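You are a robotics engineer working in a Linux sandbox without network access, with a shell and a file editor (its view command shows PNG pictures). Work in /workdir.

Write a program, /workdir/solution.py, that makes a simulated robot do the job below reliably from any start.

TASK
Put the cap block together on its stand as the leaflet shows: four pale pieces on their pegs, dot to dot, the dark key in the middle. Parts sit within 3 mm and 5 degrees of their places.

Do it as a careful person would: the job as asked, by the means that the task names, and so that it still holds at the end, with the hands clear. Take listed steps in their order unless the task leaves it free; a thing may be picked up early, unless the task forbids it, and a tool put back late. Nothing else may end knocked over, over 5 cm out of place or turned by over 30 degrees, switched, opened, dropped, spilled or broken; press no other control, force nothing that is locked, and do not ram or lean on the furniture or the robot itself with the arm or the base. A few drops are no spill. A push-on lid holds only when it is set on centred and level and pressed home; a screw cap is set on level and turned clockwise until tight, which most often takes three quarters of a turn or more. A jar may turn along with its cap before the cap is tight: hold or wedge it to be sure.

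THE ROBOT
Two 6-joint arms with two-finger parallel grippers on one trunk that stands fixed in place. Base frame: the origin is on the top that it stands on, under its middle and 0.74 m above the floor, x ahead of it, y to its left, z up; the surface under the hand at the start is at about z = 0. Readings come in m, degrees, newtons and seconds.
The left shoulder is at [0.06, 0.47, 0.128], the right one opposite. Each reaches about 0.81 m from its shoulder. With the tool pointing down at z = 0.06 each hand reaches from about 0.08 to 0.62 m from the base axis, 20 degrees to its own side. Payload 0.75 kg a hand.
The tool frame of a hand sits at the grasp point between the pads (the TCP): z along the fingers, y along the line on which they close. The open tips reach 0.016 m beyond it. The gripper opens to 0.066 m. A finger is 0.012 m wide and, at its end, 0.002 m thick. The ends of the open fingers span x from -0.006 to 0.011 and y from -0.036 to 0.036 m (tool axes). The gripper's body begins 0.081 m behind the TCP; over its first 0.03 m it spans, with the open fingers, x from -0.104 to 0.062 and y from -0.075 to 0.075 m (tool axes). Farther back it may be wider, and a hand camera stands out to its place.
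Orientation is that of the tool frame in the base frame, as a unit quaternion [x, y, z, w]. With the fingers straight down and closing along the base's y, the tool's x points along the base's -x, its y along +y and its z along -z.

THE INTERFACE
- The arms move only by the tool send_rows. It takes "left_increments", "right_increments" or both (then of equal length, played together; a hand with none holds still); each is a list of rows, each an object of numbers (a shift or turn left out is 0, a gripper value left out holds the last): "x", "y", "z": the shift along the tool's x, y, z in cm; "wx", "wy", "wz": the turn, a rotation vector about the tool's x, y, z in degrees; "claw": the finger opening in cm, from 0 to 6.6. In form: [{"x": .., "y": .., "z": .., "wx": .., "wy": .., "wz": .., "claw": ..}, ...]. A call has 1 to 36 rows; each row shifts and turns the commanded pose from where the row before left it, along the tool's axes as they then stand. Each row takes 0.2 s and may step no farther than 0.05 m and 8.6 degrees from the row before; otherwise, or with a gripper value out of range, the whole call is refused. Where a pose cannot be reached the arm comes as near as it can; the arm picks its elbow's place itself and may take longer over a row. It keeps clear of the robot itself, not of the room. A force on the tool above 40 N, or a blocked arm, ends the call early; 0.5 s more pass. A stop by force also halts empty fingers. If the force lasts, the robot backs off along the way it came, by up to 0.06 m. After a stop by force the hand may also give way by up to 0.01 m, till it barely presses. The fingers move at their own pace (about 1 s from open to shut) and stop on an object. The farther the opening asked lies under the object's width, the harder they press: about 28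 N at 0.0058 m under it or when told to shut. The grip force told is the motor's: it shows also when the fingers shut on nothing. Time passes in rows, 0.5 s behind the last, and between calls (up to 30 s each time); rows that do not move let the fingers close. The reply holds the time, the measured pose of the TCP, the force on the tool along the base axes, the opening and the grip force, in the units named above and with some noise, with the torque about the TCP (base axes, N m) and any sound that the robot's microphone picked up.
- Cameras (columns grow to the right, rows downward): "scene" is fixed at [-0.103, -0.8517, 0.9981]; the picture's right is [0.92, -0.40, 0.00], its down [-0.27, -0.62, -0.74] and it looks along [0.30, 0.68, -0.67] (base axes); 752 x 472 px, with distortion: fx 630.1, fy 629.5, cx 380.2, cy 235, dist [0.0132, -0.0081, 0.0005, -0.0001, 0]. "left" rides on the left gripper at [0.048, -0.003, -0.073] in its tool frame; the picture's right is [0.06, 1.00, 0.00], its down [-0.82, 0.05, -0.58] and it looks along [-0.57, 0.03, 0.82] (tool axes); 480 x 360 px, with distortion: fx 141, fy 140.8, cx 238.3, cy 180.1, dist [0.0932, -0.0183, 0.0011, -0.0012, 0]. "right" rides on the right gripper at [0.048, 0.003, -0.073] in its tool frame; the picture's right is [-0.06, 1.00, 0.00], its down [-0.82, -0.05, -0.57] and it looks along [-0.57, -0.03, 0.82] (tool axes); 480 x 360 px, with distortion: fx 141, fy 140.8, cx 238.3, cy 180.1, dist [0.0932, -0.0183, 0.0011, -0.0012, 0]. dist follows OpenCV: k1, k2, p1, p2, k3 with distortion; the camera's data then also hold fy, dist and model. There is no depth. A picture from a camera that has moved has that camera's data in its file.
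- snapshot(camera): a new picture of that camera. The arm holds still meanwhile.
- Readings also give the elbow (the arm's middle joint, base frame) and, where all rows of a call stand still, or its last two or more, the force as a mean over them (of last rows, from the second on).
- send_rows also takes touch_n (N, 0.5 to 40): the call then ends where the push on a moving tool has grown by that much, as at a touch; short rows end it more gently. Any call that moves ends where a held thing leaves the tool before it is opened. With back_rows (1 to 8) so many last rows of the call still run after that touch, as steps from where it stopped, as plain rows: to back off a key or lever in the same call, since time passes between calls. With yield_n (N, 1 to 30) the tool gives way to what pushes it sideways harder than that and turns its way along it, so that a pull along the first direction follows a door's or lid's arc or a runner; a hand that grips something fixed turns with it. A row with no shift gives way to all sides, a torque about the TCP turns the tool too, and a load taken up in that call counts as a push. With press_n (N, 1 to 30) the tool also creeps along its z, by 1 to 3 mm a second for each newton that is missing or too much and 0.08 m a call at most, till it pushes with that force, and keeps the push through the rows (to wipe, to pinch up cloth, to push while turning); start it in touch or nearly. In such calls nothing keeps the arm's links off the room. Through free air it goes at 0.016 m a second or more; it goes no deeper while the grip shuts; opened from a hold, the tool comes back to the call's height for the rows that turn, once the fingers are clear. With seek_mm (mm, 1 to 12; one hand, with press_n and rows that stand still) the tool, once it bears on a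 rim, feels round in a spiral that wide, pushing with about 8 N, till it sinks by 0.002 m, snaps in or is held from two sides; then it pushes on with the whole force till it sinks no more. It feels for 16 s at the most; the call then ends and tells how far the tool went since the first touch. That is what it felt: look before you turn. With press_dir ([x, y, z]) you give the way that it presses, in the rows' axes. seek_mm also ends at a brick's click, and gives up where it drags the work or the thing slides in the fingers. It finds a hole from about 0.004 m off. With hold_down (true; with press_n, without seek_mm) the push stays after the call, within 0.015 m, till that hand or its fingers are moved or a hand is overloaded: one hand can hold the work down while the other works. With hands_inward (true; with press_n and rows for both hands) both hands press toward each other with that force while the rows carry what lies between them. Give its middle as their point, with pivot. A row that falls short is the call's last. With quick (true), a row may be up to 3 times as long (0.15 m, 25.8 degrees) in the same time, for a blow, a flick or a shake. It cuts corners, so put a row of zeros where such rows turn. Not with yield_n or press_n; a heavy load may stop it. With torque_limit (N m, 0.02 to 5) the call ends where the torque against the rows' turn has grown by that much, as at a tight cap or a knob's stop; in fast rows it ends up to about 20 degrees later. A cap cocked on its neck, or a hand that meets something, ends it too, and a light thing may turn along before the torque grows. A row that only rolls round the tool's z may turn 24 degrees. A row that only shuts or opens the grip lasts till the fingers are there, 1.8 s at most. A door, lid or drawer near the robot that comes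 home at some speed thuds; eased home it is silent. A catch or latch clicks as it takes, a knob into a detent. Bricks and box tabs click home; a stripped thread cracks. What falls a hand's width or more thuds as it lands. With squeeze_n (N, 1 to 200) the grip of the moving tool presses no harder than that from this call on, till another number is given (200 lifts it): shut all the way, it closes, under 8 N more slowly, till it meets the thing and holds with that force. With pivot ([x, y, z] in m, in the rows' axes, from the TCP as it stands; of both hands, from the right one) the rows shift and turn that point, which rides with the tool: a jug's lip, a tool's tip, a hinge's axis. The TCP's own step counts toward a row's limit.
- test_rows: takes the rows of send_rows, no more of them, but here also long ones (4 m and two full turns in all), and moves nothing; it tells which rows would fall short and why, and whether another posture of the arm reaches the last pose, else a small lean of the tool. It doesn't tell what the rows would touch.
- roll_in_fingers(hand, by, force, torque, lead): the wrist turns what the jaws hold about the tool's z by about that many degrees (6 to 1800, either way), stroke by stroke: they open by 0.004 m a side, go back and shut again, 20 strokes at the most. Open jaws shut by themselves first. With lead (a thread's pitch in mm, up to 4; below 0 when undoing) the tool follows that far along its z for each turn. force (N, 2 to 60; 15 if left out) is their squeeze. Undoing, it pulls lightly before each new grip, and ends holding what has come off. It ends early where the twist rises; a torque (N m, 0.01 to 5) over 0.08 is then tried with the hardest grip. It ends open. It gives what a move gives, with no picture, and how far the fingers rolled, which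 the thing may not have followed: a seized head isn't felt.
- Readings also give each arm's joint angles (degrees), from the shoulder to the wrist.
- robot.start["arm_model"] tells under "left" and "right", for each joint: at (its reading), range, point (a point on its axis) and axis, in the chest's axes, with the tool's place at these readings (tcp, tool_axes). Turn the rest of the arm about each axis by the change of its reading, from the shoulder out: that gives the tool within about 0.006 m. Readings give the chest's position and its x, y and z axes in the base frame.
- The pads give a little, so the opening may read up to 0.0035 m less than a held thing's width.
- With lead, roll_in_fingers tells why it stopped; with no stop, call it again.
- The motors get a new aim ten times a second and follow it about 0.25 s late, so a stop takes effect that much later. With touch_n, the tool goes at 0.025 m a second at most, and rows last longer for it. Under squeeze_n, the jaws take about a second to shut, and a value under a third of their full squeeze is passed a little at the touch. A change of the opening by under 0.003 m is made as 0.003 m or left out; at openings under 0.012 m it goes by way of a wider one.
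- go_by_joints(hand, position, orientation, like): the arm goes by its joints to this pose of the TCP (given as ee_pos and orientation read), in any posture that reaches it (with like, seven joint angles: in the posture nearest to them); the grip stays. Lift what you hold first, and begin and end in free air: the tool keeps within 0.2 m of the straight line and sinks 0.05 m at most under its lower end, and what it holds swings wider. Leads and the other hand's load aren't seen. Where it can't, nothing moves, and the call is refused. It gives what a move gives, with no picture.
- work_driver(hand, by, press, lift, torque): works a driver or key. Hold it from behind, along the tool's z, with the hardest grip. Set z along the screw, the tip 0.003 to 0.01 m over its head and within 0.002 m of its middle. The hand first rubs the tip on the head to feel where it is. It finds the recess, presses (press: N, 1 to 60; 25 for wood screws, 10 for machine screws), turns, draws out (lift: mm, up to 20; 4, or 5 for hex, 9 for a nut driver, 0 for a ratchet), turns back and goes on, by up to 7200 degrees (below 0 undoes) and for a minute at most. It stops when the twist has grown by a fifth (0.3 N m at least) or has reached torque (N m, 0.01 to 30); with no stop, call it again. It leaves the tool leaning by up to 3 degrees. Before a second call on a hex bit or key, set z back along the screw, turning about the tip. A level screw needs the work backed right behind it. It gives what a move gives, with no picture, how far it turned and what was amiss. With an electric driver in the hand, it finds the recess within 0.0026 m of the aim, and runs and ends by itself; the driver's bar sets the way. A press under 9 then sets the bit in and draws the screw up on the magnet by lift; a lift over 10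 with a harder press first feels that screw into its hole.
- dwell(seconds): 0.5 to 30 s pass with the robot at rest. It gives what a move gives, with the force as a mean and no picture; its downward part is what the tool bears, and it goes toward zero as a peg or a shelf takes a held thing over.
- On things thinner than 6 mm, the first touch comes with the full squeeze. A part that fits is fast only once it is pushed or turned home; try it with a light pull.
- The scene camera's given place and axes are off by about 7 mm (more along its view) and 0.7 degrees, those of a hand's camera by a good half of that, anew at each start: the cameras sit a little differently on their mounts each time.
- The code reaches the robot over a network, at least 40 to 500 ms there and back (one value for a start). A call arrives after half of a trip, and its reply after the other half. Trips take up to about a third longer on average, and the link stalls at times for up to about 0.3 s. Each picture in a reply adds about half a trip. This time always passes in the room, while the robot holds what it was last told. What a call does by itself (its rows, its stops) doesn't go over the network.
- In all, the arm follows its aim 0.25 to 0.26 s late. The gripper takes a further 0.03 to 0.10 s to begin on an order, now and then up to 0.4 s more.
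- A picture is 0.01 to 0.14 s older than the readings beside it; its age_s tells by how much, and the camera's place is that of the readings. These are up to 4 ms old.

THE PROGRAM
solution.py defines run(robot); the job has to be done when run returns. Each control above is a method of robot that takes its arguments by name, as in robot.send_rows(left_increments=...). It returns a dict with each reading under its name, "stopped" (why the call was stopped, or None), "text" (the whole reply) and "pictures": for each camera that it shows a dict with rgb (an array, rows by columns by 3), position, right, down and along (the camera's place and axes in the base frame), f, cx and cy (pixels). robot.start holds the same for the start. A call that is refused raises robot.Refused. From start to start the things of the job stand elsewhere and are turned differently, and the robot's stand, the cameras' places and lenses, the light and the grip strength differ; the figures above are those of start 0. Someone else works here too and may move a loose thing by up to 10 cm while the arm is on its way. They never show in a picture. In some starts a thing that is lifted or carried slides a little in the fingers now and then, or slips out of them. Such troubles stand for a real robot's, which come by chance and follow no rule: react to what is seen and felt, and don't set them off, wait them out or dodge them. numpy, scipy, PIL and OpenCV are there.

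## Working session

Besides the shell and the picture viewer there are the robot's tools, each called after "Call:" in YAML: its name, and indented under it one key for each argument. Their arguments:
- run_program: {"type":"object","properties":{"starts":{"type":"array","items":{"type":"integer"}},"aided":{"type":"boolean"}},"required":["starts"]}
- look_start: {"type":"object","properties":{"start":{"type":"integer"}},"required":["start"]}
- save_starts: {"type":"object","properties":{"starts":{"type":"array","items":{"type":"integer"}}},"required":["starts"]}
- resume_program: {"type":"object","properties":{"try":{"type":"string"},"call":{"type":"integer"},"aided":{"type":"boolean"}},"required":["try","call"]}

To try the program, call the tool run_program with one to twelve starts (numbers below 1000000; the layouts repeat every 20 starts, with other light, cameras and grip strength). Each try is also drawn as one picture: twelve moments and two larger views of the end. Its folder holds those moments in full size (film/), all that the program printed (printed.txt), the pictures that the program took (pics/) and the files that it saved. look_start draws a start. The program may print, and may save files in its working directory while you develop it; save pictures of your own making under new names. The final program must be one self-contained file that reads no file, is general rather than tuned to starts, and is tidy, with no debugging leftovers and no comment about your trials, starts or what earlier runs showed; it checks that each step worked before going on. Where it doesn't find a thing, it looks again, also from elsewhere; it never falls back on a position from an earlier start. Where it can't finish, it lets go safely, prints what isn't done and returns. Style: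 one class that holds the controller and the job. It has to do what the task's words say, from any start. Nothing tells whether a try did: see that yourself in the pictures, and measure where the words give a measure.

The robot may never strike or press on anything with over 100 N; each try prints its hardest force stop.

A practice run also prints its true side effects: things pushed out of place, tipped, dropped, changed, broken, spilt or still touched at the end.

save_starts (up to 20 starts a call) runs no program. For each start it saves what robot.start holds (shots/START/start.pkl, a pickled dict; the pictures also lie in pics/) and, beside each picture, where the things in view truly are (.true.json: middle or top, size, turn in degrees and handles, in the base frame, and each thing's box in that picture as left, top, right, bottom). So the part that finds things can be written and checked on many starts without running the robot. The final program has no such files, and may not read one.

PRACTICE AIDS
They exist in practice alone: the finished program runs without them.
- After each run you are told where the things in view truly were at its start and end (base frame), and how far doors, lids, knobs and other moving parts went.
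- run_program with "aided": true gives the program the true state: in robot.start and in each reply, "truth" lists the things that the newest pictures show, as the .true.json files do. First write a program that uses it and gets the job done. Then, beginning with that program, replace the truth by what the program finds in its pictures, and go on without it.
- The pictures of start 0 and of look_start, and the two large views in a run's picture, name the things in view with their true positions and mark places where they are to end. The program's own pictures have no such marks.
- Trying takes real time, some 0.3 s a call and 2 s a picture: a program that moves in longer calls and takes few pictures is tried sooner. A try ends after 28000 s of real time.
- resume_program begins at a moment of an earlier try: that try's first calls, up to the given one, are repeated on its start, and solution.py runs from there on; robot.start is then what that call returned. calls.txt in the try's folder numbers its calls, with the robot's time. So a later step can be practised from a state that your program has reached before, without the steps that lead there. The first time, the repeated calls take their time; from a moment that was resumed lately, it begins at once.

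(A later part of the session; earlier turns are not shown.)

```bash
cd /workdir; ls; wc -l src/*; ls runs | tail -20; cat build.sh; cat dev/topple.py
```

```text
build.sh
dev
pics
runs
sab.sh
shots
solution.py
src
src_v1
src_v2
start0
v
  466 src/a_head.py
  351 src/b_vision.py
  333 src/c_motion.py
  351 src/d_job.py
 1501 total
013_start71
013_start72
014_start106
014_start86
015_start86
016_start101
016_start102
016_start103
016_start104
016_start105
016_start107
016_start108
016_start126
017_start105
018_start111
018_start112
018_start113
018_start114
018_start115
018_start119
#!/bin/bash
cd /workdir
if [ "$1" = final ]; then cat src/[a-d]_*.py > solution.py; else cat src/[a-d]_*.py dev/dbg.py > solution.py; fi
python3 -c "import ast;ast.parse(open('/workdir/solution.py').read())" && wc -l solution.py

# ---- practice only: knock pieces over, then stand them up again ----
def _test(job):
    seed = int(abs(job.robot.start['pictures']['scene']['position'][0]) * 1e6); rng = np.random.default_rng(seed)
    job.survey()
    def findall():
        for _ in range(8):
            miss = [n for n in PIECES if n in job.doubted or n not in job.value]
            if not miss: return
            job.find(miss[0])
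    for name in rng.permutation(['key', 'key', 'brow', 'nape', 'green side', 'black side']).tolist():
        findall(); shape, place = job.shapes[name], job.where(name)
        if not resting(place): continue
        dirs = [(0, 1, 0), (0, -1, 0)] + ([] if 'side' in name else [(1, 0, 0), (-1, 0, 0)]); plan = None
        for d in rng.permutation(dirs):
            ahead = place[:3, :3] @ d; skin = apply(place, shape.skin)
            if min(job.clearance(skin + ahead * s, job.obstacles(name)) for s in (0.03, 0.06, 0.09)) < 0.005 or remoteness(job.middle(name) + 0.07 * ahead) > 1.15: continue
            strokes = []
            for o, tool, c in job.pushes(name, ahead):
                tool = shift(z=0.06) @ tool; strokes.append((o, [shift(*ahead * s) @ tool for s in np.arange(0, 0.1, 0.015)], c))
            plan = job.plan_stroke(name, place, strokes)
            if plan: break
        if not plan: continue
        job.plan_slide = lambda n: plan; job.nudge(name); del job.plan_slide
        findall(); print('! TOPPLED', name, d, (job.middle(name) * 1000).round(), job.where(name)[2, :3])
        for k in range(6):
            if resting(job.where(name)): break
            kind = 'grip' if job.options(name, job.where(name)) else 'right' if job.plan_righting(name, job.where(name)) else 'slide'
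            ok = job.carry(name, aside=True) or job.nudge(name); findall()
            print('!    ', kind, ok, (job.middle(name) * 1000).round(), job.where(name)[2, :3])
            if not ok: break
```

```bash
cd /workdir; cat src/a_head.py src/b_vision.py
```

```text
"""Puts the cap block together: brow, nape, both sides and then the key.

One Kalman filter holds the arms' calibration and the poses of the stand and the pieces. Every
picture corrects it, by matching the outlines of the known shapes. All pieces are described in
the frame of the finished block (origin in the middle of the stand's top, x toward the nape, y
toward the green dot), so a piece is home when its frame coincides with the stand's.
"""
import heapq
from collections import Counter
from functools import lru_cache
from itertools import chain, islice, product
from types import SimpleNamespace

import cv2
import numpy as np
from scipy.spatial import ConvexHull
from scipy.spatial.transform import Rotation

DEG = np.pi / 180
PIECES = ("brow", "nape", "green side", "black side", "key")
THINGS = ("stand",) + PIECES
SIDE = {"left": 1, "right": -1}

# The block and its stand (m).
HEIGHT = 0.08732
HALF_WIDTH = 0.0246
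SLOT_FOOT, SLOT_SLOPE = 0.0182, 0.0985
STAND_TOP = 0.05
PEG_TOP = 0.015
LEAFLET = np.array([(x, y, z) for x, z in ((0, 0), (0.134, 0.265), (0.193, 0)) for y in (-0.21, 0.21)])

# The directions in a piece's frame that can point down after it has fallen over.
FALLEN = {"brow": [(0, 1, 0), (0, -1, 0), (1, 0, SLOT_SLOPE), (-0.93, 0, 0.37)],
          "nape": [(0, 1, 0), (0, -1, 0), (-1, 0, SLOT_SLOPE), (0.88, 0, 0.47)],
          "green side": [(0, -1, 0), (0, 0.98, 0.18)],
          "black side": [(0, 1, 0), (0, -0.98, 0.18)],
          "key": [(0, 1, 0), (1, 0, -SLOT_SLOPE), (0.02, 0, 1)]}

# The arms.
JOINT_RANGE = DEG * np.array([[-60, 170], [-98, 66], [24, 172], [-170, 170], [8, 122], [-170, 170]])
UPPER_ARM, FOREARM, HAND_LENGTH = np.array([0.0596, 0, 0.3]), 0.3, 0.1997
OPEN = 0.066
LATTICE = 0.02
UP = np.array([0.0, 0.0, 1.0])
DOWN = np.diag([-1.0, 1.0, -1.0])
SAG = DEG * np.array([0, -1.0, -0.45, 0, 0, 0])
FRICTION = DEG * np.array([0.13, 0.6, 0.38, 0.15, 0.15, 0.15])

# Where the fingers hold each piece (x, z), and where it waits before it is let down into its place.
GRIP_POINT = {"brow": (-0.055, 0.047), "nape": (0.053, 0.047), "green side": (0, 0.05), "black side": (0, 0.05),
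              "key": (0, 0.08)}
STAGING = {"brow": (0, 0, 0.04), "nape": (0, 0, 0.04), "green side": (0, 0.022, 0.04),
           "black side": (0, -0.022, 0.04), "key": (0, 0, HEIGHT + 0.022)}

# Ways for a hand to look at a point: distance (m), and the tool's lean, slant and roll (degrees).
VIEWS = ((0.25, 10, 0, 0), (0.22, 20, 25, 75), (0.22, 5, 0, 140), (0.22, 40, 0, 0), (0.22, 20, -25, -75),
         (0.22, 20, -25, 0), (0.22, 20, 25, 0), (0.22, 10, 0, -140), (0.25, 30, 0, 90), (0.25, 30, 0, -90))
MOVES = 50

# Six filter states belong to each of these: a hand's joint offsets, or a frame's turn and shift.
STATES = ([hand + part for hand in SIDE for part in ("", " base", " camera")]
          + ["scene camera"] + list(THINGS))
SLOT = {name: slice(6 * i, 6 * i + 6) for i, name in enumerate(STATES)}


def turn(x=0.0, y=0.0, z=0.0):
    return cv2.Rodrigues(np.array([x, y, z], float))[0]


def turn_vector(matrix):
    return Rotation.from_matrix(matrix[:3, :3]).as_rotvec()


def pose(rotation=np.eye(3), position=(0, 0, 0)):
    result = np.eye(4)
    result[:3, :3], result[:3, 3] = rotation, position
    return result


def shift(x=0.0, y=0.0, z=0.0):
    return pose(position=(x, y, z))


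def invert(frame):
    return pose(frame[:3, :3].T, -frame[:3, :3].T @ frame[:3, 3])


def apply(frame, points):
    return np.asarray(points) @ frame[:3, :3].T + frame[:3, 3]


def unit(vectors):
    return vectors / np.maximum(np.linalg.norm(vectors, axis=-1, keepdims=True), 1e-12)


def spread(degrees, millimetres):
    """Variances of a frame's turn and shift."""
    return np.diag(np.r_[np.ones(3) * degrees * DEG, np.ones(3) * millimetres / 1000] ** 2)


def on_table(degrees, millimetres):
    """Variances of a thing that can only turn and slide on the table."""
    return spread(np.array([0.02, 0.02, degrees]), np.array([millimetres, millimetres, 0.1]))


def about(point, vector):
    """A turn about an axis through a point."""
    return pose(turn(*vector), point) @ shift(*-np.asarray(point))


def resting(place):
    """Whether a piece stands upright on the table."""
    return tilt(place) < 0.5 * DEG and abs(place[2, 3]) < 0.002


def tilt(place):
    return np.arccos(np.clip(place[2, 2], -1, 1))


def arm_frames(hand, joints):
    """Tool pose at these joint angles, and the twist that each joint gives."""
    swivel = np.array([0.0, 0.0, -SIDE[hand]])
    hinge = np.array([0.0, 1.0, 0.0])
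    links = ((0.06, 0.47 * SIDE[hand], 0.128), 0, UPPER_ARM, (0, 0, FOREARM), 0, 0)
    frame, twists = np.eye(4), []
    for link, axis, angle in zip(links, (swivel, hinge, hinge, swivel, hinge, swivel), joints):
        frame = frame @ pose(turn(*axis * angle), link)
        axis = frame[:3, :3] @ axis
        twists.append(np.r_[axis, np.cross(frame[:3, 3], axis)])
    return frame @ shift(z=HAND_LENGTH), np.array(twists).T


def arm_joints(hand, tool):
    """Joint angles for a tool pose; out of reach, the elbow comes out straight."""
    wrist = apply(tool, (0, 0, -HAND_LENGTH)) - (0.06, 0.47 * SIDE[hand], 0.128)
    upper, crook = np.linalg.norm(UPPER_ARM), np.arctan2(UPPER_ARM[0], UPPER_ARM[2])
    bend = np.arccos(np.clip((wrist @ wrist - upper ** 2 - FOREARM ** 2) / (2 * upper * FOREARM), -1, 1))
    waist = np.arctan2(wrist[1], wrist[0])
    shoulder = (np.arctan2(np.hypot(*wrist[:2]), wrist[2]) - crook
                - np.arctan2(FOREARM * np.sin(bend), upper + FOREARM * np.cos(bend)))
    rest = (turn(z=waist) @ turn(y=shoulder + bend + crook)).T @ tool[:3, :3]
    sign = -SIDE[hand]
    return np.array([sign * waist, shoulder, bend + crook, sign * np.arctan2(rest[1, 2], rest[0, 2]),
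                     np.arccos(np.clip(rest[2, 2], -1, 1)), sign * np.arctan2(rest[2, 1], -rest[2, 0])])


def reachable(joints):
    return bool(np.all((joints > JOINT_RANGE[:, 0]) & (joints < JOINT_RANGE[:, 1])))


def gap(first, second):
    """Distance and angle between two poses."""
    return np.linalg.norm(first[:3, 3] - second[:3, 3]), np.linalg.norm(turn_vector(invert(first) @ second))


def sweep(first, second):
    """About how far the hand's outermost points move between two poses."""
    length, angle = gap(first, second)
    return max(length, 0.12 * angle)


def rows_between(start, end):
    """Rows that take the commanded pose from one place to the next within the step limits."""
    length, angle = gap(start, end)
    count = int(max(length / 0.045, angle / (8 * DEG))) + 1
    step = invert(start) @ end
    spin = turn_vector(step) / count
    return [dict(zip(("x", "y", "z", "wx", "wy", "wz"),
                     np.r_[100 * turn(*-spin * i) @ step[:3, 3] / count, spin / DEG].tolist()))
            for i in range(count)]


def finger_points(opening):
    """Points on both fingers, in the tool's frame."""
    return np.array([(0.002 + x * min(0.006 + 0.3 * back, 0.025), side * (opening / 2 + y * (0.003 + 0.36 * back)),
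                      0.016 - back)
                     for back, x, y, side in product(np.linspace(0, 0.08, 9), (-1, 0, 1), (0, 1), (-1, 1))])


def body_points():
    """Points on the gripper's rail, its two camera housings and the wrist, in the tool's frame."""
    rail = product((-0.027, 0, 0.027), np.linspace(-0.076, 0.076, 9), (-0.081, -0.125))
    front = product((0.045, 0.064), (-0.02, 0, 0.02), (-0.07, -0.1))
    back = product((-0.05, -0.08, -0.106), (-0.026, 0, 0.026), (-0.098, -0.14))
    return np.r_[list(rail), list(front), list(back), ring(0.05, 0.05, -0.17, 8), ring(0.05, 0.05, -0.22, 8)]


def leaning(ahead, forward, sideways, roll):
    """Axes of a tool that points down, with its back end leaning ahead and to the left (degrees)."""
    axes = np.c_[ahead, np.cross(UP, ahead), UP]
    return axes @ turn(-sideways * DEG, forward * DEG) @ DOWN @ turn(z=roll * DEG)


def cut(points, plane):
    """Corners of a convex body's part behind the plane (normal, offset)."""
    triangles = ConvexHull(points).simplices
    height = points @ plane[:3] + plane[3]
    a, b = triangles.ravel(), np.roll(triangles, 1, axis=1).ravel()
    a, b = a[height[a] * height[b] < 0], b[height[a] * height[b] < 0]
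    share = (height[a] / (height[a] - height[b]))[:, None]
    points = np.r_[points[height <= 0], points[a] + share * (points[b] - points[a])]
    return points[ConvexHull(points).vertices]


def solid(corners, normals=np.empty((0, 3))):
    """Planes that enclose these points closely."""
    directions = [d for d in product((-1, -0.4, 0, 0.4, 1), repeat=3) if np.abs(d).max() == 1]
    normals = unit(np.r_[directions, normals])
    return np.c_[normals, -(corners @ normals.T).max(0)]


def distance(planes, points):
    """Lower bound of each point's distance from a solid; negative inside."""
    return (points @ planes[:, :3].T + planes[:, 3]).max(-1)


def ring(a, b, z=0.0, count=32):
    angles = np.arange(count) * 2 * np.pi / count
    return np.c_[a * np.cos(angles), b * np.sin(angles), np.full(count, z)]


def robot_solids():
    """The robot's mast and the feet of its arms."""
    mast = np.r_[ring(0.055, 0.055), ring(0.055, 0.055, 0.1), ring(0.05, 0.05, 0.6) - (0.15, 0, 0)]
    foot = np.r_[ring(0.1, 0.1), ring(0.06, 0.06, 0.13), ring(0.04, 0.04, 0.05) - (0.16, 0, 0)]
    return [solid(mast)] + [solid(foot + (0.06, 0.47 * side, 0)) for side in SIDE.values()]


def remoteness(point):
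    """0 in the middle of the table that both arms reach, 1 at the rim of the safe area."""
    return np.hypot((point[0] - 0.27) / 0.23, point[1] / 0.42)


def dot(colour, centre, normal, radius):
    normal = unit(np.array(normal, float))
    across = np.linalg.svd(normal[None])[2][1:]
    return SimpleNamespace(colour=colour, centre=np.array(centre), normal=normal, radius=radius,
                           corners=centre + ring(radius, radius)[:, :2] @ across)


def make_grips(name, corners):
    """Tool poses in a piece's frame, across its flat sides; each with a cost for being off its middle."""
    places = [(0, 0)] if name == "key" else product((0, 0.012, -0.012), [0])
    if "side" in name:
        places = product((0, 0.015, -0.015, 0.028, -0.028, 0.04, -0.04), (0, 0.007, 0.014))
    grips = []
    for along, up in places:
        x, z = np.add(GRIP_POINT[name], (along, up))
        across = corners[(np.abs(corners[:, 0] - x) < 0.008) & (corners[:, 2] > z - 0.016), 1]
        point, cost = (x, (across.min() + across.max()) / 2, z), (along / 0.026) ** 2 + (up / 0.01) ** 2
        grips += [SimpleNamespace(tool=pose(turn(y=lean * DEG) @ turn(z=flip) @ DOWN, point), cost=cost, firm=cost < 1.8)
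                  for lean, flip in product((0, 7, -7, 14, -14, 22, -22, 30, -30, 38, -38, 46, -46), (0, np.pi))]
    return grips


def laid(shape, down):
    """Pose of a piece that rests on the table at the origin, with this direction of it pointing down."""
    down = unit(np.array(down, float))
    rotation = turn(*unit(np.cross(UP, down)) * np.arccos(-down[2]))
    return pose(rotation, np.r_[-(rotation @ shape.centre)[:2], -(shape.corners @ rotation[2]).min()])


def make_shapes():
    """The stand's top and the five pieces, which are cut from one dome."""
    level, angle = np.meshgrid(np.sin(np.linspace(0, np.pi / 2, 24)), np.arange(96) * np.pi / 48)
    radius = (1 - level ** 3.539) ** (1 / 2.566)
    dome = np.stack([0.09532 * radius * np.cos(angle) - 0.00612 * level - 0.00037 * level ** 2,
                     0.07797 * radius * np.sin(angle) * (1 + 0.0434 * np.cos(angle)),
                     HEIGHT * level], -1).reshape(-1, 3)
    strip = [(0, 1, 0, -HALF_WIDTH), (0, -1, 0, -HALF_WIDTH)]
    cuts = {"brow": strip + [(1, 0, SLOT_SLOPE, SLOT_FOOT)],
            "nape": strip + [(-1, 0, SLOT_SLOPE, SLOT_FOOT)],
            "green side": [(0, -1, 0, HALF_WIDTH)],
            "black side": [(0, 1, 0, HALF_WIDTH)],
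            "key": strip + [(s, 0, -SLOT_SLOPE, 0.0003 - SLOT_FOOT) for s in (1, -1)]}
    dots = {"brow": [dot("red", (-0.0777, 0, 0.0709), (-0.62, 0, 0.79), 0.0064)],
            "nape": [dot("blue", (0.0679, 0, 0.071), (0.57, 0, 0.82), 0.0064)],
            "green side": [dot("green", (-0.0053, 0.05925, 0.0712), (0, 0.67, 0.74), 0.0064)],
            "black side": [dot("black", (-0.0053, -0.05925, 0.0712), (0, -0.67, 0.74), 0.0064)],
            "key": []}
    joint_gaps = {"brow": (0, 0, 0), "nape": (0.001, 0, 0), "green side": (0.0005, 0.0006, 0),
                  "black side": (0.0005, -0.0006, 0), "key": (0.0005, 0, 0)}
    top = ring(0.10665, 0.08965, -0.0012)
    shapes = {"stand": SimpleNamespace(
        corners=top, centre=np.zeros(3), paint="grey", planes=solid(np.r_[top, top - (0, 0, 0.012)]),
        bulk=solid(np.r_[top, top - (0, 0, STAND_TOP), ring(0.085, 0.065, PEG_TOP)]), upright=shift(z=STAND_TOP),
        dots=[dot(colour, (x, y, 0.0), (0, 0, 1), 0.0045) for colour, x, y in
              (("red", -0.1016, 0), ("blue", 0.1016, 0), ("green", 0, 0.0847), ("black", 0, -0.0847))])}
    for name in PIECES:
        corners, planes = dome, np.array(cuts[name], float)
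        for plane in planes:
            corners = cut(corners, plane)
        corners = corners + joint_gaps[name]
        for mark in dots[name]:
            mark.centre, mark.corners = mark.centre + joint_gaps[name], mark.corners + joint_gaps[name]
        planes = solid(corners, planes[:, :3])
        low, high = corners.min(0), corners.max(0)
        grid = np.array(list(product(*(np.linspace(a, b, int((b - a) / 0.015) + 2) for a, b in zip(low, high)))))
        skin = np.r_[corners[np.unique((corners @ planes[:, :3].T).argmax(0))],
                     grid[np.abs(distance(planes, grid) + 0.002) < 0.003]]
        shape = shapes[name] = SimpleNamespace(
            corners=corners, centre=(low + high) / 2, planes=planes, skin=skin, dots=dots[name],
            paint="dark" if name == "key" else "pale", grips=make_grips(name, corners))
        shape.upright, shape.fallen = laid(shape, -UP), [laid(shape, down) for down in FALLEN[name]]
    key = shapes["key"]
    key.mouth = key.corners[key.corners[:, 2] > 0.9 * HEIGHT] * (1.025, 1.04, 1)
    return shapes


def camera_pose(picture):
    u, _, vt = np.linalg.svd(np.array([picture["right"], picture["down"], picture["along"]], float).T)
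    return pose(u @ vt, picture["position"])


def make_view(camera, picture):
    """A picture with its lens, balanced colours and a mask for each paint."""
    rgb = np.asarray(picture["rgb"], np.float32)
    smooth = cv2.GaussianBlur(rgb, (0, 0), 0.7) + 4
    total = smooth.sum(2)
    lit, cast = (total > 90) & (total < 700), (smooth[..., 0] - smooth[..., 2]) / total
    neutral = lit & (np.abs(cast - np.percentile(cast[lit], 25)) < 0.04)
    smooth /= 3 * np.median(smooth[neutral] / total[neutral, None], axis=0)
    red, green, blue = cv2.split(smooth)
    warmth, hue = (red - blue) / (red + blue), (green - blue) / np.maximum(red - blue, 1)
    masks = {"pale": (warmth > 0.07) & (hue > 0.5) & (hue < 1.05) & (red > 45),
< truncated lines 326-576 >
... np.eye(6) * (0.03 * DEG) ** 2)
            tips = apply(invert(self.value[camera + " camera"]),
                         [(0.008, s * self.opening(camera) / 2, 0.016) for s in (-1, 1)])
            for tip, out in zip(to_pixels(view, tips[:, :2] / tips[:, 2:]), (-1, 1)):
                finger = tip + np.array([(0, 0), (300, 0), (300, 250), (75, 250)]) * (out, 1)
                cv2.fillPoly(view.covered, [np.int32(finger)], 1)
            view.covered = cv2.dilate(view.covered, np.ones((17, 17)))
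        return view

    def in_sight(self, view, name, points, pixels, on_outline):
        """Which of a thing's points no finger hides, and no other thing hides or blends with."""
        free = sample(view.covered, pixels)[:, 0] == 0
        if view.camera in SIDE:
            across = apply(invert(self.where(view.camera)), points)[:, 1]
            free |= np.abs(across) < self.opening(view.camera) / 2 + 0.004
        eye = self.where(view.camera + " camera")[:3, 3]
        free &= entry_depth(self.fixtures[0], eye, points, -0.02) > 1
        for other in set(self.known()) - {name}:
            inward, shape = invert(self.where(other)), self.shapes[other]
            blends = on_outline and shape.paint == self.shapes[name].paint
            depth = entry_depth(shape.planes, apply(inward, eye), apply(inward, points), 0.002 if blends else -0.001)
            free &= depth > (1e6 if blends else 1)
        return free

    def visible_dots(self, view, name):
        """A thing's dots that face the camera, each with its pixel and its radius in pixels."""
        place, result = self.where(name), []
        local = invert(self.where(view.camera + " camera")) @ place
        for mark in self.shapes[name].dots:
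            centre = apply(local, mark.centre)
            if centre[2] > 0.02 and local[:3, :3] @ mark.normal @ unit(centre) < -0.35:
                pixel = to_pixels(view, centre[None, :2] / centre[2])
                inside = np.all((pixel > 2) & (pixel < np.array(view.covered.shape[::-1]) - 3))
                if inside and self.in_sight(view, name, apply(place, mark.centre[None]), pixel, False)[0]:
                    result.append((mark, pixel, mark.radius * view.f / centre[2]))
        return result

    def traced(self, name):
        """The corners whose outline shows: of the seated key, only its top with the dark joints round it."""
        shape = self.shapes[name]
        return shape.mouth if name == "key" and self.parent[name] == "stand" else shape.corners

    def match(self, view, name, limit):
        """Compares a thing's outline with the picture: misses in pixels, their noise and their gradients."""
        shape = self.shapes[name]
        (camera, camera_twists), (place, twists) = self.frame(view.camera + " camera"), self.frame(name)
        twists, local, mask = twists - camera_twists, invert(camera) @ place, view.masks[shape.paint]
        parts = [(self.traced(name), mask, True)]
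        if limit <= 4:
            parts += [(mark.corners, 1 - mask, False) for mark, _, size in self.visible_dots(view, name) if size > 4]
        result = SimpleNamespace(misses=[], noise=[], gradients=[], tested=0, hits=0, near=0, seen=0.0, reach=0.0)
        for corners, mask, on_outline in parts:
            line = outline(view, apply(local, corners))
            if line is None or not line.inside.any():
                continue
            points, depth = apply(camera, line.points), line.points[:, 2]
            usable = line.inside & self.in_sight(view, name, points, line.pixels, on_outline)
            if shape.paint == "dark":
                usable &= sample(view.balanced, line.pixels - 2 * line.outward)[:, 0].max(1) > 26
            if not usable.any():
                continue
            push = np.c_[line.normals, -(line.normals * line.rays).sum(1)] * (line.scale / depth)[:, None]
            push = push @ camera[:3, :3].T
            gradients = np.c_[np.cross(points, push), push] @ twists
            doubt = np.sqrt(((gradients[usable] @ self.covariance) * gradients[usable]).sum(1).mean())
            reach = min(limit, max(3.0, 3 * doubt))
            misses, found = find_edges(view, mask, line.pixels, line.outward, reach, on_outline and name != "stand")
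            misses += 0.12 if shape.paint == "dark" else -0.1
            found &= usable & (sample(view.covered, line.pixels + line.outward * misses[:, None])[:, 0]
                               <= sample(view.covered, line.pixels)[:, 0])
            noise = np.hypot(max(0.4, (reach - 2) / 3), 0.0002 * line.scale / depth)
            result.misses.append(misses[found])
            result.noise.append(noise[found])
            result.gradients.append(gradients[found])
            result.tested += usable.sum()
            result.hits += (found & (np.abs(misses) < 2.5 * noise)).sum()
            result.near += (found & (np.abs(misses) < 5 * noise)).sum()
            if on_outline:
                result.seen, result.reach = usable.mean(), reach
        result.share, result.agrees = result.hits / max(result.tested, 1), result.near > 0.6 * result.tested
        return result

    def fit(self, view, names, state=None):
        """Corrects the belief by a picture, from coarse to fine, and tells how well each thing matched."""
        values, identity = dict(self.value), np.eye(len(self.covariance))
        state = np.zeros(len(identity)) if state is None else state
        limit, fine_rounds, covariance = 40.0, 0, self.covariance
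        while True:
            self.correct(values, state)
            matches = {name: self.match(view, name, limit) for name in names}
            if fine_rounds == 2 or not any(m.misses for m in matches.values()):
                self.covariance = (covariance + covariance.T) / 2
                return matches
            misses, noise, gradients = (np.concatenate(sum((getattr(m, key) for m in matches.values()), []))
                                        for key in ("misses", "noise", "gradients"))
            wanted = misses + gradients @ state
            for _ in range(4):
                weighted = gradients.T / (noise ** 2 + (wanted - gradients @ state) ** 2)
                covariance = np.linalg.solve(identity + self.covariance @ weighted @ gradients, self.covariance)
                state = covariance @ weighted @ wanted
            fine_rounds += limit <= 3
            limit = max(3.0, 0.72 * max(m.reach for m in matches.values()))

    def fit_widely(self, view, names, tries):
        """Fits from several starting points within the uncertainty, until all the things match."""
        before, best = self.belief(), None
        for attempt in range(tries):
            state = self.random.multivariate_normal(np.zeros(len(before[2])), before[2], check_valid="ignore")
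            self.restore(before)
            matches = self.fit(view, names, state * (attempt > 0))
            hits, tested = (sum(getattr(m, key) for m in matches.values()) for key in ("hits", "tested"))
            if best is None or hits > best[0]:
                best = hits, self.belief(), matches
            if hits >= 0.7 * tested:
                break
        self.restore(best[1])
        return best[2]

    def guesses(self, view, name, stances):
        """Poses in these stances at which a thing would explain an unclaimed patch of its paint, best first."""
        shape, camera = self.shapes[name], self.where(view.camera + " camera")
        inward, unknown = invert(camera), view.covered.copy()
        for other in set(self.known()) - self.doubted - {name}:
            line = outline(view, apply(inward @ self.where(other), self.traced(other)))
            if line and (self.shapes[other].paint == shape.paint or self.parent[other] in SIDE):
                cv2.fillPoly(unknown, [np.int32(line.pixels + 2 * line.outward)], 1)
        image = np.where(unknown > 0, np.float32(0.5), view.masks[shape.paint])
        patches = cv2.morphologyEx(np.uint8(image == 1), cv2.MORPH_OPEN, np.ones((3, 3)))
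        _, _, boxes, middles = cv2.connectedComponentsWithStats(patches)

        def guess(pixel, stance):
            for _ in range(2):
                ray = camera[:3, :3] @ to_ray(view, pixel)
                x, y, _ = camera[:3, 3] + ray * (apply(stance, shape.centre)[2] - camera[2, 3]) / min(ray[2], -1e-6)
                place = shift(x, y) @ stance
                line = -0.1 < x < 0.7 and abs(y) < 0.6 and outline(view, apply(inward @ place, shape.corners))
                score, move = slide(image, line.pixels) if line else (0, 0)
                if score < 0.35:
                    return 0, None
                pixel = pixel + move
            return score, place

        found = []
        for pixel, stance in product(middles[1:][boxes[1:, 4] > 50], stances):
            scores, places = zip(*(guess(pixel, pose(turn(z=yaw * DEG)) @ stance) for yaw in range(0, 360, 15)))
            peaks = (scores > np.roll(scores, 1)) & (scores >= np.roll(scores, -1))
            found += [(scores[index], places[index]) for index in np.flatnonzero(peaks)]
        return [place for _, place in sorted(found, key=lambda item: -item[0])]

    def hypotheses(self, view, name):
        """Where a thing may be, as (parent, pose, variance, how odd that would be), the likeliest kinds first."""
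        shape, anyhow = self.shapes[name], spread(15, 15)
        upright = self.guesses(view, name, [shape.upright])
        yield from ((None, place, on_table(10, 12), 0.0) for place in upright[:8])
        if name == "stand" or name not in self.value or "stand" not in self.value:
            return
        stand = self.where("stand")
        if name in self.offered:
            yield "stand", pose(), spread(0.3, 0.5), 0.0
        fallen = self.guesses(view, name, shape.fallen)
        yield from ((None, place, on_table(10, 12) + spread(2, 1), 0.1) for place in fallen[:12])
        raised = self.guesses(view, name, [shift(z=STAND_TOP + 0.01) @ s for s in [shape.upright] + shape.fallen])
        raised = [place for place in raised if np.linalg.norm((apply(place, shape.centre) - stand[:3, 3])[:2]) < 0.13]
        stuck = [stand @ shift(z=height) for height in (PEG_TOP, 0.05, HEIGHT)]
        yield from ((None, place, anyhow, 0.3) for place in upright[:4] + fallen[:8] + raised[:6] + stuck)

    def search(self, view, name):
        """Looks for a thing all over the picture; the belief changes only if it is found."""
        before, best, lost = self.belief(), (0, None, 0), name in self.value
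        for parent, place, variance, oddity in self.hypotheses(view, name):
            if oddity and best[2] > 0.9:
                break
            self.assume(name, parent, place, variance)
            match = self.fit(view, [name])[name]
            right = [colour_name(sample(view.balanced, pixel)[0, 0]) == mark.colour
                     for mark, pixel, _ in self.visible_dots(view, name)]
            identified = np.mean(right) > 0.6 if right else lost or name == "key"
            shown = match.tested >= 30 if parent else match.seen > 0.45
            possible = parent or name == "stand" or self.room(name, self.where(name)) > -0.01
            score = (3 * match.share - 2 - oddity) * match.tested
            if identified and shown and possible and match.share > 0.7 + oddity / 2 and score > best[0]:
                best = score, self.belief(), match.share * (oddity == 0)
            self.restore(before)
        if best[1]:
            self.restore(best[1])
            self.doubted.discard(name)
            self.key_evidence *= name != "key"
        return bool(best[1])

    def refit(self, view, name):
        """Fits a piece that matches poorly both as it was and as if shifted; tells whether either holds."""
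        before, held = self.belief(), self.parent[name] in SIDE
        best, belief = self.fit(view, [name])[name], self.belief()
        for scale in (1, 3) if held else (1,) if best.seen > 0.3 and not self.parent[name] else ():
            self.restore(before)
            self.loosen(name, spread(4 * scale, 4 * scale) if held else on_table(4, 5))
            shifted = self.fit_widely(view, [name], 8 if held else 1)[name]
            if shifted.share > max(best.share + 0.12, 0.65) and shifted.hits > best.hits:
                best, belief = shifted, self.belief()
            if best.share > 0.75:
                break
        agrees = best.agrees and (self.parent[name] or resting(self.value[name]) or best.share > 0.75)
        self.restore(belief if agrees else before)
        return agrees

    def weigh_key(self, view):
        """Weighs which way round the key is, from the slight slope of its top."""
        before, place = self.belief(), self.value["key"]
        places, costs = (place, place @ about(self.shapes["key"].centre, np.pi * UP)), []
        for guess in places:
            self.assume("key", None, guess, on_table(1, 1))
            match = self.fit(view, ["key"])["key"]
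            costs.append(np.log1p((np.concatenate(match.misses + [[1.0]]) / 0.4) ** 2).mean() * match.tested)
            self.restore(before)
        self.key_evidence += costs[1] - costs[0]
        if self.key_evidence < 0:
            self.value["key"], self.key_evidence = places[1], -self.key_evidence

    def observe(self, camera):
        """Takes a picture and updates the belief; returns the things that it confirms."""
        view = self.view = self.take_view(camera)
        if camera in SIDE and self.held(camera):
            self.loosen(self.held(camera), spread(0.2, 0.2))
        before, names = self.belief(), [name for name in self.known() if name not in self.doubted]
        uncalibrated = camera in SIDE and np.diag(self.covariance)[SLOT[camera]].max() > (2 * DEG) ** 2
        matches = self.fit_widely(view, names, 12 if uncalibrated else 1)
        shown = [name for name in names if matches[name].tested >= 15]
        suspects = [name for name in shown if matches[name].share < (0.5 if name == "stand" else 0.85)]
        if suspects:
            self.restore(before)
            self.fit(view, [name for name in names if name not in suspects])
        strays = [name for name in suspects if name == "stand" or not self.refit(view, name)]
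        confirmed = set(shown) - set(strays)
        gone = [name for name in strays if camera in SIDE and not uncalibrated and name in PIECES
                and not self.parent[name] and matches[name].seen > (0.4 if resting(self.value[name]) else 0.7)]
        self.doubted |= {name for name in gone if gap(self.where(name), self.where(camera))[0] < 0.35}
        for name in THINGS:
            if (name in self.doubted or name in gone or name not in self.value) and self.search(view, name):
                confirmed.add(name)
        if camera in SIDE and "key" in confirmed and resting(self.where("key")) and not self.parent["key"]:
            self.weigh_key(view)
        return confirmed
```

```bash
cd /workdir; cat src/d_job.py
```

```text
    # ---- The job ----------------------------------------------------------------------------

    def middle(self, name):
        return apply(self.where(name), self.shapes[name].centre)

    def nearer_hand(self, point):
        return "left" if point[1] > 0 else "right"

    def seated(self, name):
        return name not in self.doubted and self.parent[name] == "stand"

    def look_round(self, name):
        """Looks at a piece from several sides, until two pictures running bear out its pose."""
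        hand, agreed = self.nearer_hand(self.middle(name)), 0
        for view in VIEWS:
            before = self.where(name)
            if name in self.look_at(hand, self.middle(name), *view):
                after = self.where(name)
                steady = sweep(before, after) < 0.015 or resting(before) and resting(after)
                agreed = agreed + 1 if steady else 0
            if agreed == 2 or name in self.doubted:
                break
        return agreed == 2

    def find(self, name):
        """Sweeps the table with the cameras until a thing is seen, and seen again from other sides."""
        last = self.middle(name) * (1, 1, 0) + 0.05 * UP if name in self.value else np.array([0.3, 0.0, 0.05])
        points = [np.array((x, y, 0.05)) for x, y in product((0.1, 0.24, 0.38, 0.5), (-0.3, -0.1, 0.1, 0.3))]
        points.sort(key=lambda point: (self.nearer_hand(point) != self.working, np.linalg.norm(point - last)))
        for reach, roll in ((0.27, 0), (0.22, 90), (0.22, -90)):
            for point in [last] + points:
                if (name in self.look_at(self.nearer_hand(point), point, reach, 0, 0, roll)
                        and (name == "stand" or self.look_round(name))):
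                    return
            if self.working:
                self.park(self.working)
            if name in self.observe("scene") and self.look_round(name):
                return
        raise RuntimeError(f"the {name} is not to be seen")

    def survey(self):
        """Finds everything, and calibrates each arm by looking at the stand from several sides."""
        for hand in sorted(SIDE, key=lambda hand: -abs(self.reply[hand + "_ee_pos"][1])):
            self.set_fingers(hand, OPEN)
            self.command_joints(hand, self.solve(hand, self.parking(hand)))
        self.observe("scene")
        scene, views = self.view, []
        self.leaflet = find_leaflet([(scene, self.where("scene camera"))])
        if "stand" not in self.value:
            self.find("stand")
        for hand in SIDE:
            shown = (self.view for way in VIEWS if "stand" in self.look_at(hand, self.middle("stand"), *way))
            shown = list(islice(shown, 5))
            if len(shown) < 3:
                raise RuntimeError(f"the {hand} hand's camera doesn't show the stand")
            views += [(view, self.tool_at(hand, view.joints) @ self.value[hand + " camera"]) for view in shown]
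        self.leaflet = find_leaflet(views + [(scene, self.where("scene camera"))])

    def still_holds(self, hand, name):
        """Whether the piece is still between the fingers; if not, the hand opens and draws back."""
        if self.parent[name] != hand:
            return False
        if self.opening(hand) > 0.03 and self.reply[hand + "_grasp_force"] > 5:
            return True
        self.attach(name, None)
        self.doubted.add(name)
        self.set_fingers(hand, OPEN)
        self.draw_back(hand, 0.06)
        return False

    def draw_back(self, hand, length):
        """Draws the tool straight back, as far as the reach allows."""
        for tool in (self.where(hand) @ shift(z=-back) for back in np.arange(length, 0, -0.01)):
            if reachable(self.solve(hand, tool)):
                self.slide_to(hand, tool)
                return

    def lift(self, hand, name):
        """Lifts a gripped piece, easing it away first from anything on the table that it stands close to."""
        tool, obstacles = self.where(hand), self.obstacles(name)
        points = np.r_[apply(self.where(name), self.shapes[name].skin), apply(tool, finger_points(self.opening(hand)))]
        aside = max(np.r_[np.zeros((1, 3)), ring(0.012, 0.012, count=12)],
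                    key=lambda step: min(self.clearance(points + step, obstacles), 0.008))
        if aside.any() and points[:, 2].min() < 0.02:
            tool = shift(*aside) @ tool
            self.slide_to(hand, shift(z=0.006) @ tool, touching=True)
        if self.still_holds(hand, name):
            self.slide_to(hand, shift(z=0.03) @ tool)

    def come_down(self, hand, name, grip, shares):
        """Nears a tool pose on a piece in stages, looking at each; backs off if the piece isn't as expected."""
        expected = self.where(name)
        hover = self.hover(name, expected, expected @ grip)
        if not self.travel(hand, hover):
            return False
        for share in shares + (None,):
            if name not in self.observe(hand):
                self.doubted.add(name)
                break
            tool = self.where(name) @ grip
            length, angle = gap(tool, expected @ grip)
            if length > 0.012 or angle > 8 * DEG:
                break
            if share is None:
                return True
            tool = tool + (self.hover(name, self.where(name), tool) - tool) * share
            self.settle(hand, tool, 0.002)
            if gap(self.where(hand), tool)[0] > 0.006:
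                break
        self.slide_to(hand, hover)
        return False

    def pick(self, hand, name, grip):
        """Grips and lifts a piece; one that slides in the fingers meanwhile is put back."""
        if not self.come_down(hand, name, grip, (0.75, 0.4, 0.0)):
            return False
        origin, standing = self.where(name), resting(self.where(name))
        self.set_fingers(hand, 0)
        self.attach(name, hand)
        self.loosen(name, spread(2, 2))
        if self.still_holds(hand, name):
            self.observe(hand)
            self.lift(hand, name)
        seen = self.check_load(hand, name)
        if standing and self.held(hand) and not (seen and sweep(invert(self.value[name]), grip) < 0.015):
            self.put_down(hand, name, pose(origin[:3, :3], self.where(name)[:3, 3] * (1, 1, 0)))
        return seen and self.parent[name] == hand

    def check_load(self, hand, name):
        """Whether the piece is felt and seen in the hand."""
        return self.still_holds(hand, name) and any(name in self.observe(hand) for _ in range(2))

    def tool_for(self, name, place):
        """The tool pose that brings the held piece to a place."""
        return place @ invert(self.value[name])

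    def bring(self, hand, name, place):
        """Carries the held piece through free air to a place."""
        for _ in range(3):
            arrived = self.travel(hand, self.tool_for(name, place))
            if not self.check_load(hand, name):
                return False
            if arrived:
                return True
        return False

    def in_block(self, name):
        """Where the foot of a piece is, in the stand's frame."""
        foot = self.shapes[name].centre * (1, 1, 0)
        return apply(invert(self.where("stand")) @ self.where(name), foot) - foot

    def align(self, hand, name, offset, tolerance):
        """Holds a piece at an offset from its place in the block, checked by pictures."""
        for _ in range(3):
            if self.rate(hand, name, invert(self.value[name]), None, self.obstacles(name), -0.003) == -np.inf:
                return False
            self.settle(hand, self.tool_for(name, self.where("stand") @ offset), tolerance)
            if not self.check_load(hand, name):
                return False
            miss = (self.where(hand) - self.tool_for(name, self.where("stand") @ offset))[:3, 3] * (1, 1, 0.4)
            if np.linalg.norm(miss) < 1.5 * tolerance:
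                break
        return np.linalg.norm(miss) < 0.004

    def press_to(self, hand, name, offset):
        """Moves a held piece toward an offset from its place, in touch or not; returns the height it gets to."""
        self.slide_to(hand, self.tool_for(name, self.where("stand") @ offset), touching=True)
        return self.in_block(name)[2]

    def feel_in(self, hand, name):
        """Rubs a piece round on whatever it bears on until it sinks; returns the height it gets to."""
        down = self.read_tool(hand)[2, :3] * -1
        if self.send(hand, [{}] * 3, press_n=8, seek_mm=4, press_dir=down.tolist()):
            self.command_joints(hand, self.joints[hand])
        return self.in_block(name)[2]

    def insert(self, hand, name):
        """Brings a held piece from its staging place onto its pegs, or into its slot."""
        self.offered.add(name)
        outward = unit(np.array(STAGING[name]) * (1, 1, 0))
        mouth = HEIGHT if name == "key" else PEG_TOP
        above, near, within = (shift(*out * outward[:2], mouth + up)
                               for out, up in ((0.005, 0.015), (0.001, 0.006), (0.0005, -0.009)))
        for _ in range(4):
            if not (self.align(hand, name, above, 0.002) and self.align(hand, name, near, 0.0012)):
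                return False
            height, end = self.press_to(hand, name, within), self.release_height(name, invert(self.value[name]))
            if height > mouth - 0.003 and self.check_load(hand, name):
                height = self.feel_in(hand, name)
            for push in (0.001, 0.005, 0.01, 0.016):
                if end + 0.0015 < height < mouth - 0.003 and self.still_holds(hand, name):
                    height = self.press_to(hand, name, shift(z=end - push))
            if not (self.check_load(hand, name) or self.held(hand)):
                return False
            if self.in_block(name)[2] < end + 0.0025:
                return True
            self.press_to(hand, name, shift(z=mouth + 0.015))
        return False

    def let_go(self, hand, name, parent):
        """Opens the hand and draws it back, leaving the piece in the block or on the table."""
        self.drive(hand, [self.joints[hand]], touching=True)
        tool, place = self.where(hand), self.where(name)
        self.set_fingers(hand, OPEN)
        if parent:
            self.assume(name, parent, pose(), spread(0.3, 0.5))
        else:
            self.assume(name, None, pose(turn(z=turn_vector(place)[2]), place[:3, 3] * (1, 1, 0)), on_table(2, 2))
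        self.draw_back(hand, gap(tool, self.hover(name, place, tool))[0])
        if name not in self.observe(hand):
            self.doubted.add(name)

    def put_down(self, hand, name, place):
        """Lowers the held piece onto a place right below it, and lets go."""
        for height in (0.008, -0.004):
            if self.still_holds(hand, name) and self.where(name)[2, 3] > place[2, 3] + height:
                self.slide_to(hand, self.tool_for(name, shift(z=height) @ place), touching=height < 0)
        if self.still_holds(hand, name):
            self.let_go(hand, name, None)

    def set_on_table(self, hand, name, spots):
        """Stands the held piece on the first of these spots that it can be brought to, or else right below."""
        obstacles = self.obstacles(name)
        suited = (spot for spot in spots if self.parent[name] == hand
                  and self.rate(hand, name, invert(self.value[name]), spot, obstacles) > -np.inf)
        for spot in islice(suited, 4):
            if self.travel(hand, self.tool_for(name, shift(z=0.03) @ spot)):
                self.check_load(hand, name)
                self.put_down(hand, name, spot)
            self.still_holds(hand, name)
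        if self.parent[name] == hand:
            below = (shift(z=-drop) @ self.where(name) for drop in np.arange(0, 1, 0.002))
            self.put_down(hand, name, next(place for place in below if self.room(name, place) < 0))
            self.doubted.add(name)

    def carry(self, name, aside=False):
        """Takes a piece into the block or, if need be, to a better spot; tells whether there was a way to try."""
        plan = self.plan_carry(name, aside)
        if plan is None:
            return False
        hand = plan.hand
        self.setbacks[name, hand, plan.index] += 0.15
        self.setbacks[name] += aside
        if (self.pick(hand, name, plan.grip) and plan.spot is None
                and self.bring(hand, name, self.where("stand") @ shift(*STAGING[name])) and self.insert(hand, name)):
            self.let_go(hand, name, "stand")
        elif self.held(hand):
            planned = [] if plan.spot is None else [plan.spot]
            self.set_on_table(hand, name, chain(planned, self.free_spots(name, self.middle(name))))
        return True

    def nudge(self, name):
        """Rights or slides a piece that has no firm grip; tells whether there was a way to try."""
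        plan = self.plan_righting(name, self.where(name)) or self.plan_slide(name)
        if plan is None:
            return False
        hand, pinch = plan.hand, plan.opening == OPEN
        if self.come_down(hand, name, plan.tools[0], (0.75, 0.4, 0.0) if pinch else (1.0,)):
            tools = [self.where(name) @ tool for tool in plan.tools]
            self.set_fingers(hand, 0 if pinch else plan.opening)
            if pinch or self.settle(hand, tools[0], 0.002) or gap(self.where(hand), tools[0])[0] < 0.004:
                self.drive(hand, [self.solve(hand, tool) for tool in tools[1:]], 0.003, touching=True, touch_n=20)
            if pinch:
                self.set_fingers(hand, OPEN)
            self.draw_back(hand, 0.07)
            self.set_fingers(hand, OPEN)
            self.doubted.add(name)
        return True

    def advance(self, name):
        """One move toward building a piece in. Pieces that the block would shut in are set aside first."""
        def near(other, point):
            return not self.seated(other) and np.linalg.norm(self.middle(other) - point) < 0.22

        later = sorted(PIECES[PIECES.index(name) + 1:], key=lambda other: np.linalg.norm(self.in_block(other)))
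        shut_in = (other for other in later if near(other, self.middle("stand"))
                   and not self.options(other, self.where(other), built=PIECES[:PIECES.index(other)]))
        crowding = (other for other in later if near(other, self.middle(name)) and self.setbacks[other] < 2)
        if not (any(self.carry(other, aside=True) or self.nudge(other) for other in shut_in)
                or self.carry(name) or self.nudge(name) or any(self.carry(other, aside=True) for other in crowding)):
            raise RuntimeError(f"there is no way to take hold of the {name}")

    def press_key(self):
        """Presses the key home with the shut fingertips; tells whether it is felt to be flush."""
        stand, tips = self.where("stand"), finger_points(0)
        strokes = []
        for heading, lean in product(ring(1, 1, count=8), (0, 12, 24)):
            axes = leaning(heading, lean, 0, 0)
            lowest = axes @ tips[(tips @ axes[2]).argmin()]
            strokes.append((0.0, [pose(axes, apply(stand, (0, 0, HEIGHT + 0.012)) - lowest)], 0.0))
        plan = self.plan_stroke("key", stand, strokes)
        if not (plan and self.come_down(plan.hand, "key", plan.tools[0], ())):
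            return False
        self.set_fingers(plan.hand, 0)
        for depth in (0, 0.017, 0.024):
            self.slide_to(plan.hand, self.where("stand") @ shift(z=-depth) @ plan.tools[0], touching=depth > 0)
            height = apply(invert(self.where("stand")) @ self.where(plan.hand), tips)[:, 2].min() - HEIGHT
            if height < 0.0015:
                break
        self.draw_back(plan.hand, 0.04)
        self.set_fingers(plan.hand, OPEN)
        if abs(height) > 0.0028:
            self.doubted.add("key")
        if height < -0.006:
            self.offered.discard("key")
        return "key" not in self.doubted

    def inspect(self):
        """Whether every piece is seen in its place."""
        unseen = set(PIECES)
        for hand, (_, *angles) in product(sorted(SIDE, key=lambda hand: hand != self.working), VIEWS):
            unseen -= self.look_at(hand, self.middle("stand") + HEIGHT * UP, 0.15, *angles)
            if not unseen:
                break
        self.doubted |= unseen
        return all(map(self.seated, PIECES))

    def build(self):
        self.survey()
        for _ in range(MOVES):
            missing = [name for name in PIECES if name in self.doubted or name not in self.value]
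            if missing:
                self.find(missing[0])
            elif not all(map(self.seated, PIECES)):
                self.advance(next(name for name in PIECES if not self.seated(name)))
            elif self.press_key() and self.inspect():
                return
        raise RuntimeError("the block doesn't come together")

    def withdraw(self):
        """Sets down whatever is still held, and parks the arm."""
        hand = self.working
        if hand and self.held(hand):
            name = self.held(hand)
            self.set_on_table(hand, name, self.free_spots(name, self.middle(name)))
        if hand:
            self.park(hand)

    def run(self):
        for step in (self.build, self.withdraw):
            try:
                step()
            except (RuntimeError, self.robot.Refused) as trouble:
                print(f"Not done: {trouble}.")
        loose = [name for name in PIECES if name not in self.value or not self.seated(name)]
        print("Not in the block: " + ", ".join(loose) + "." if loose else "The cap block is together.")


def run(robot):
    CapBlockJob(robot).run()
```

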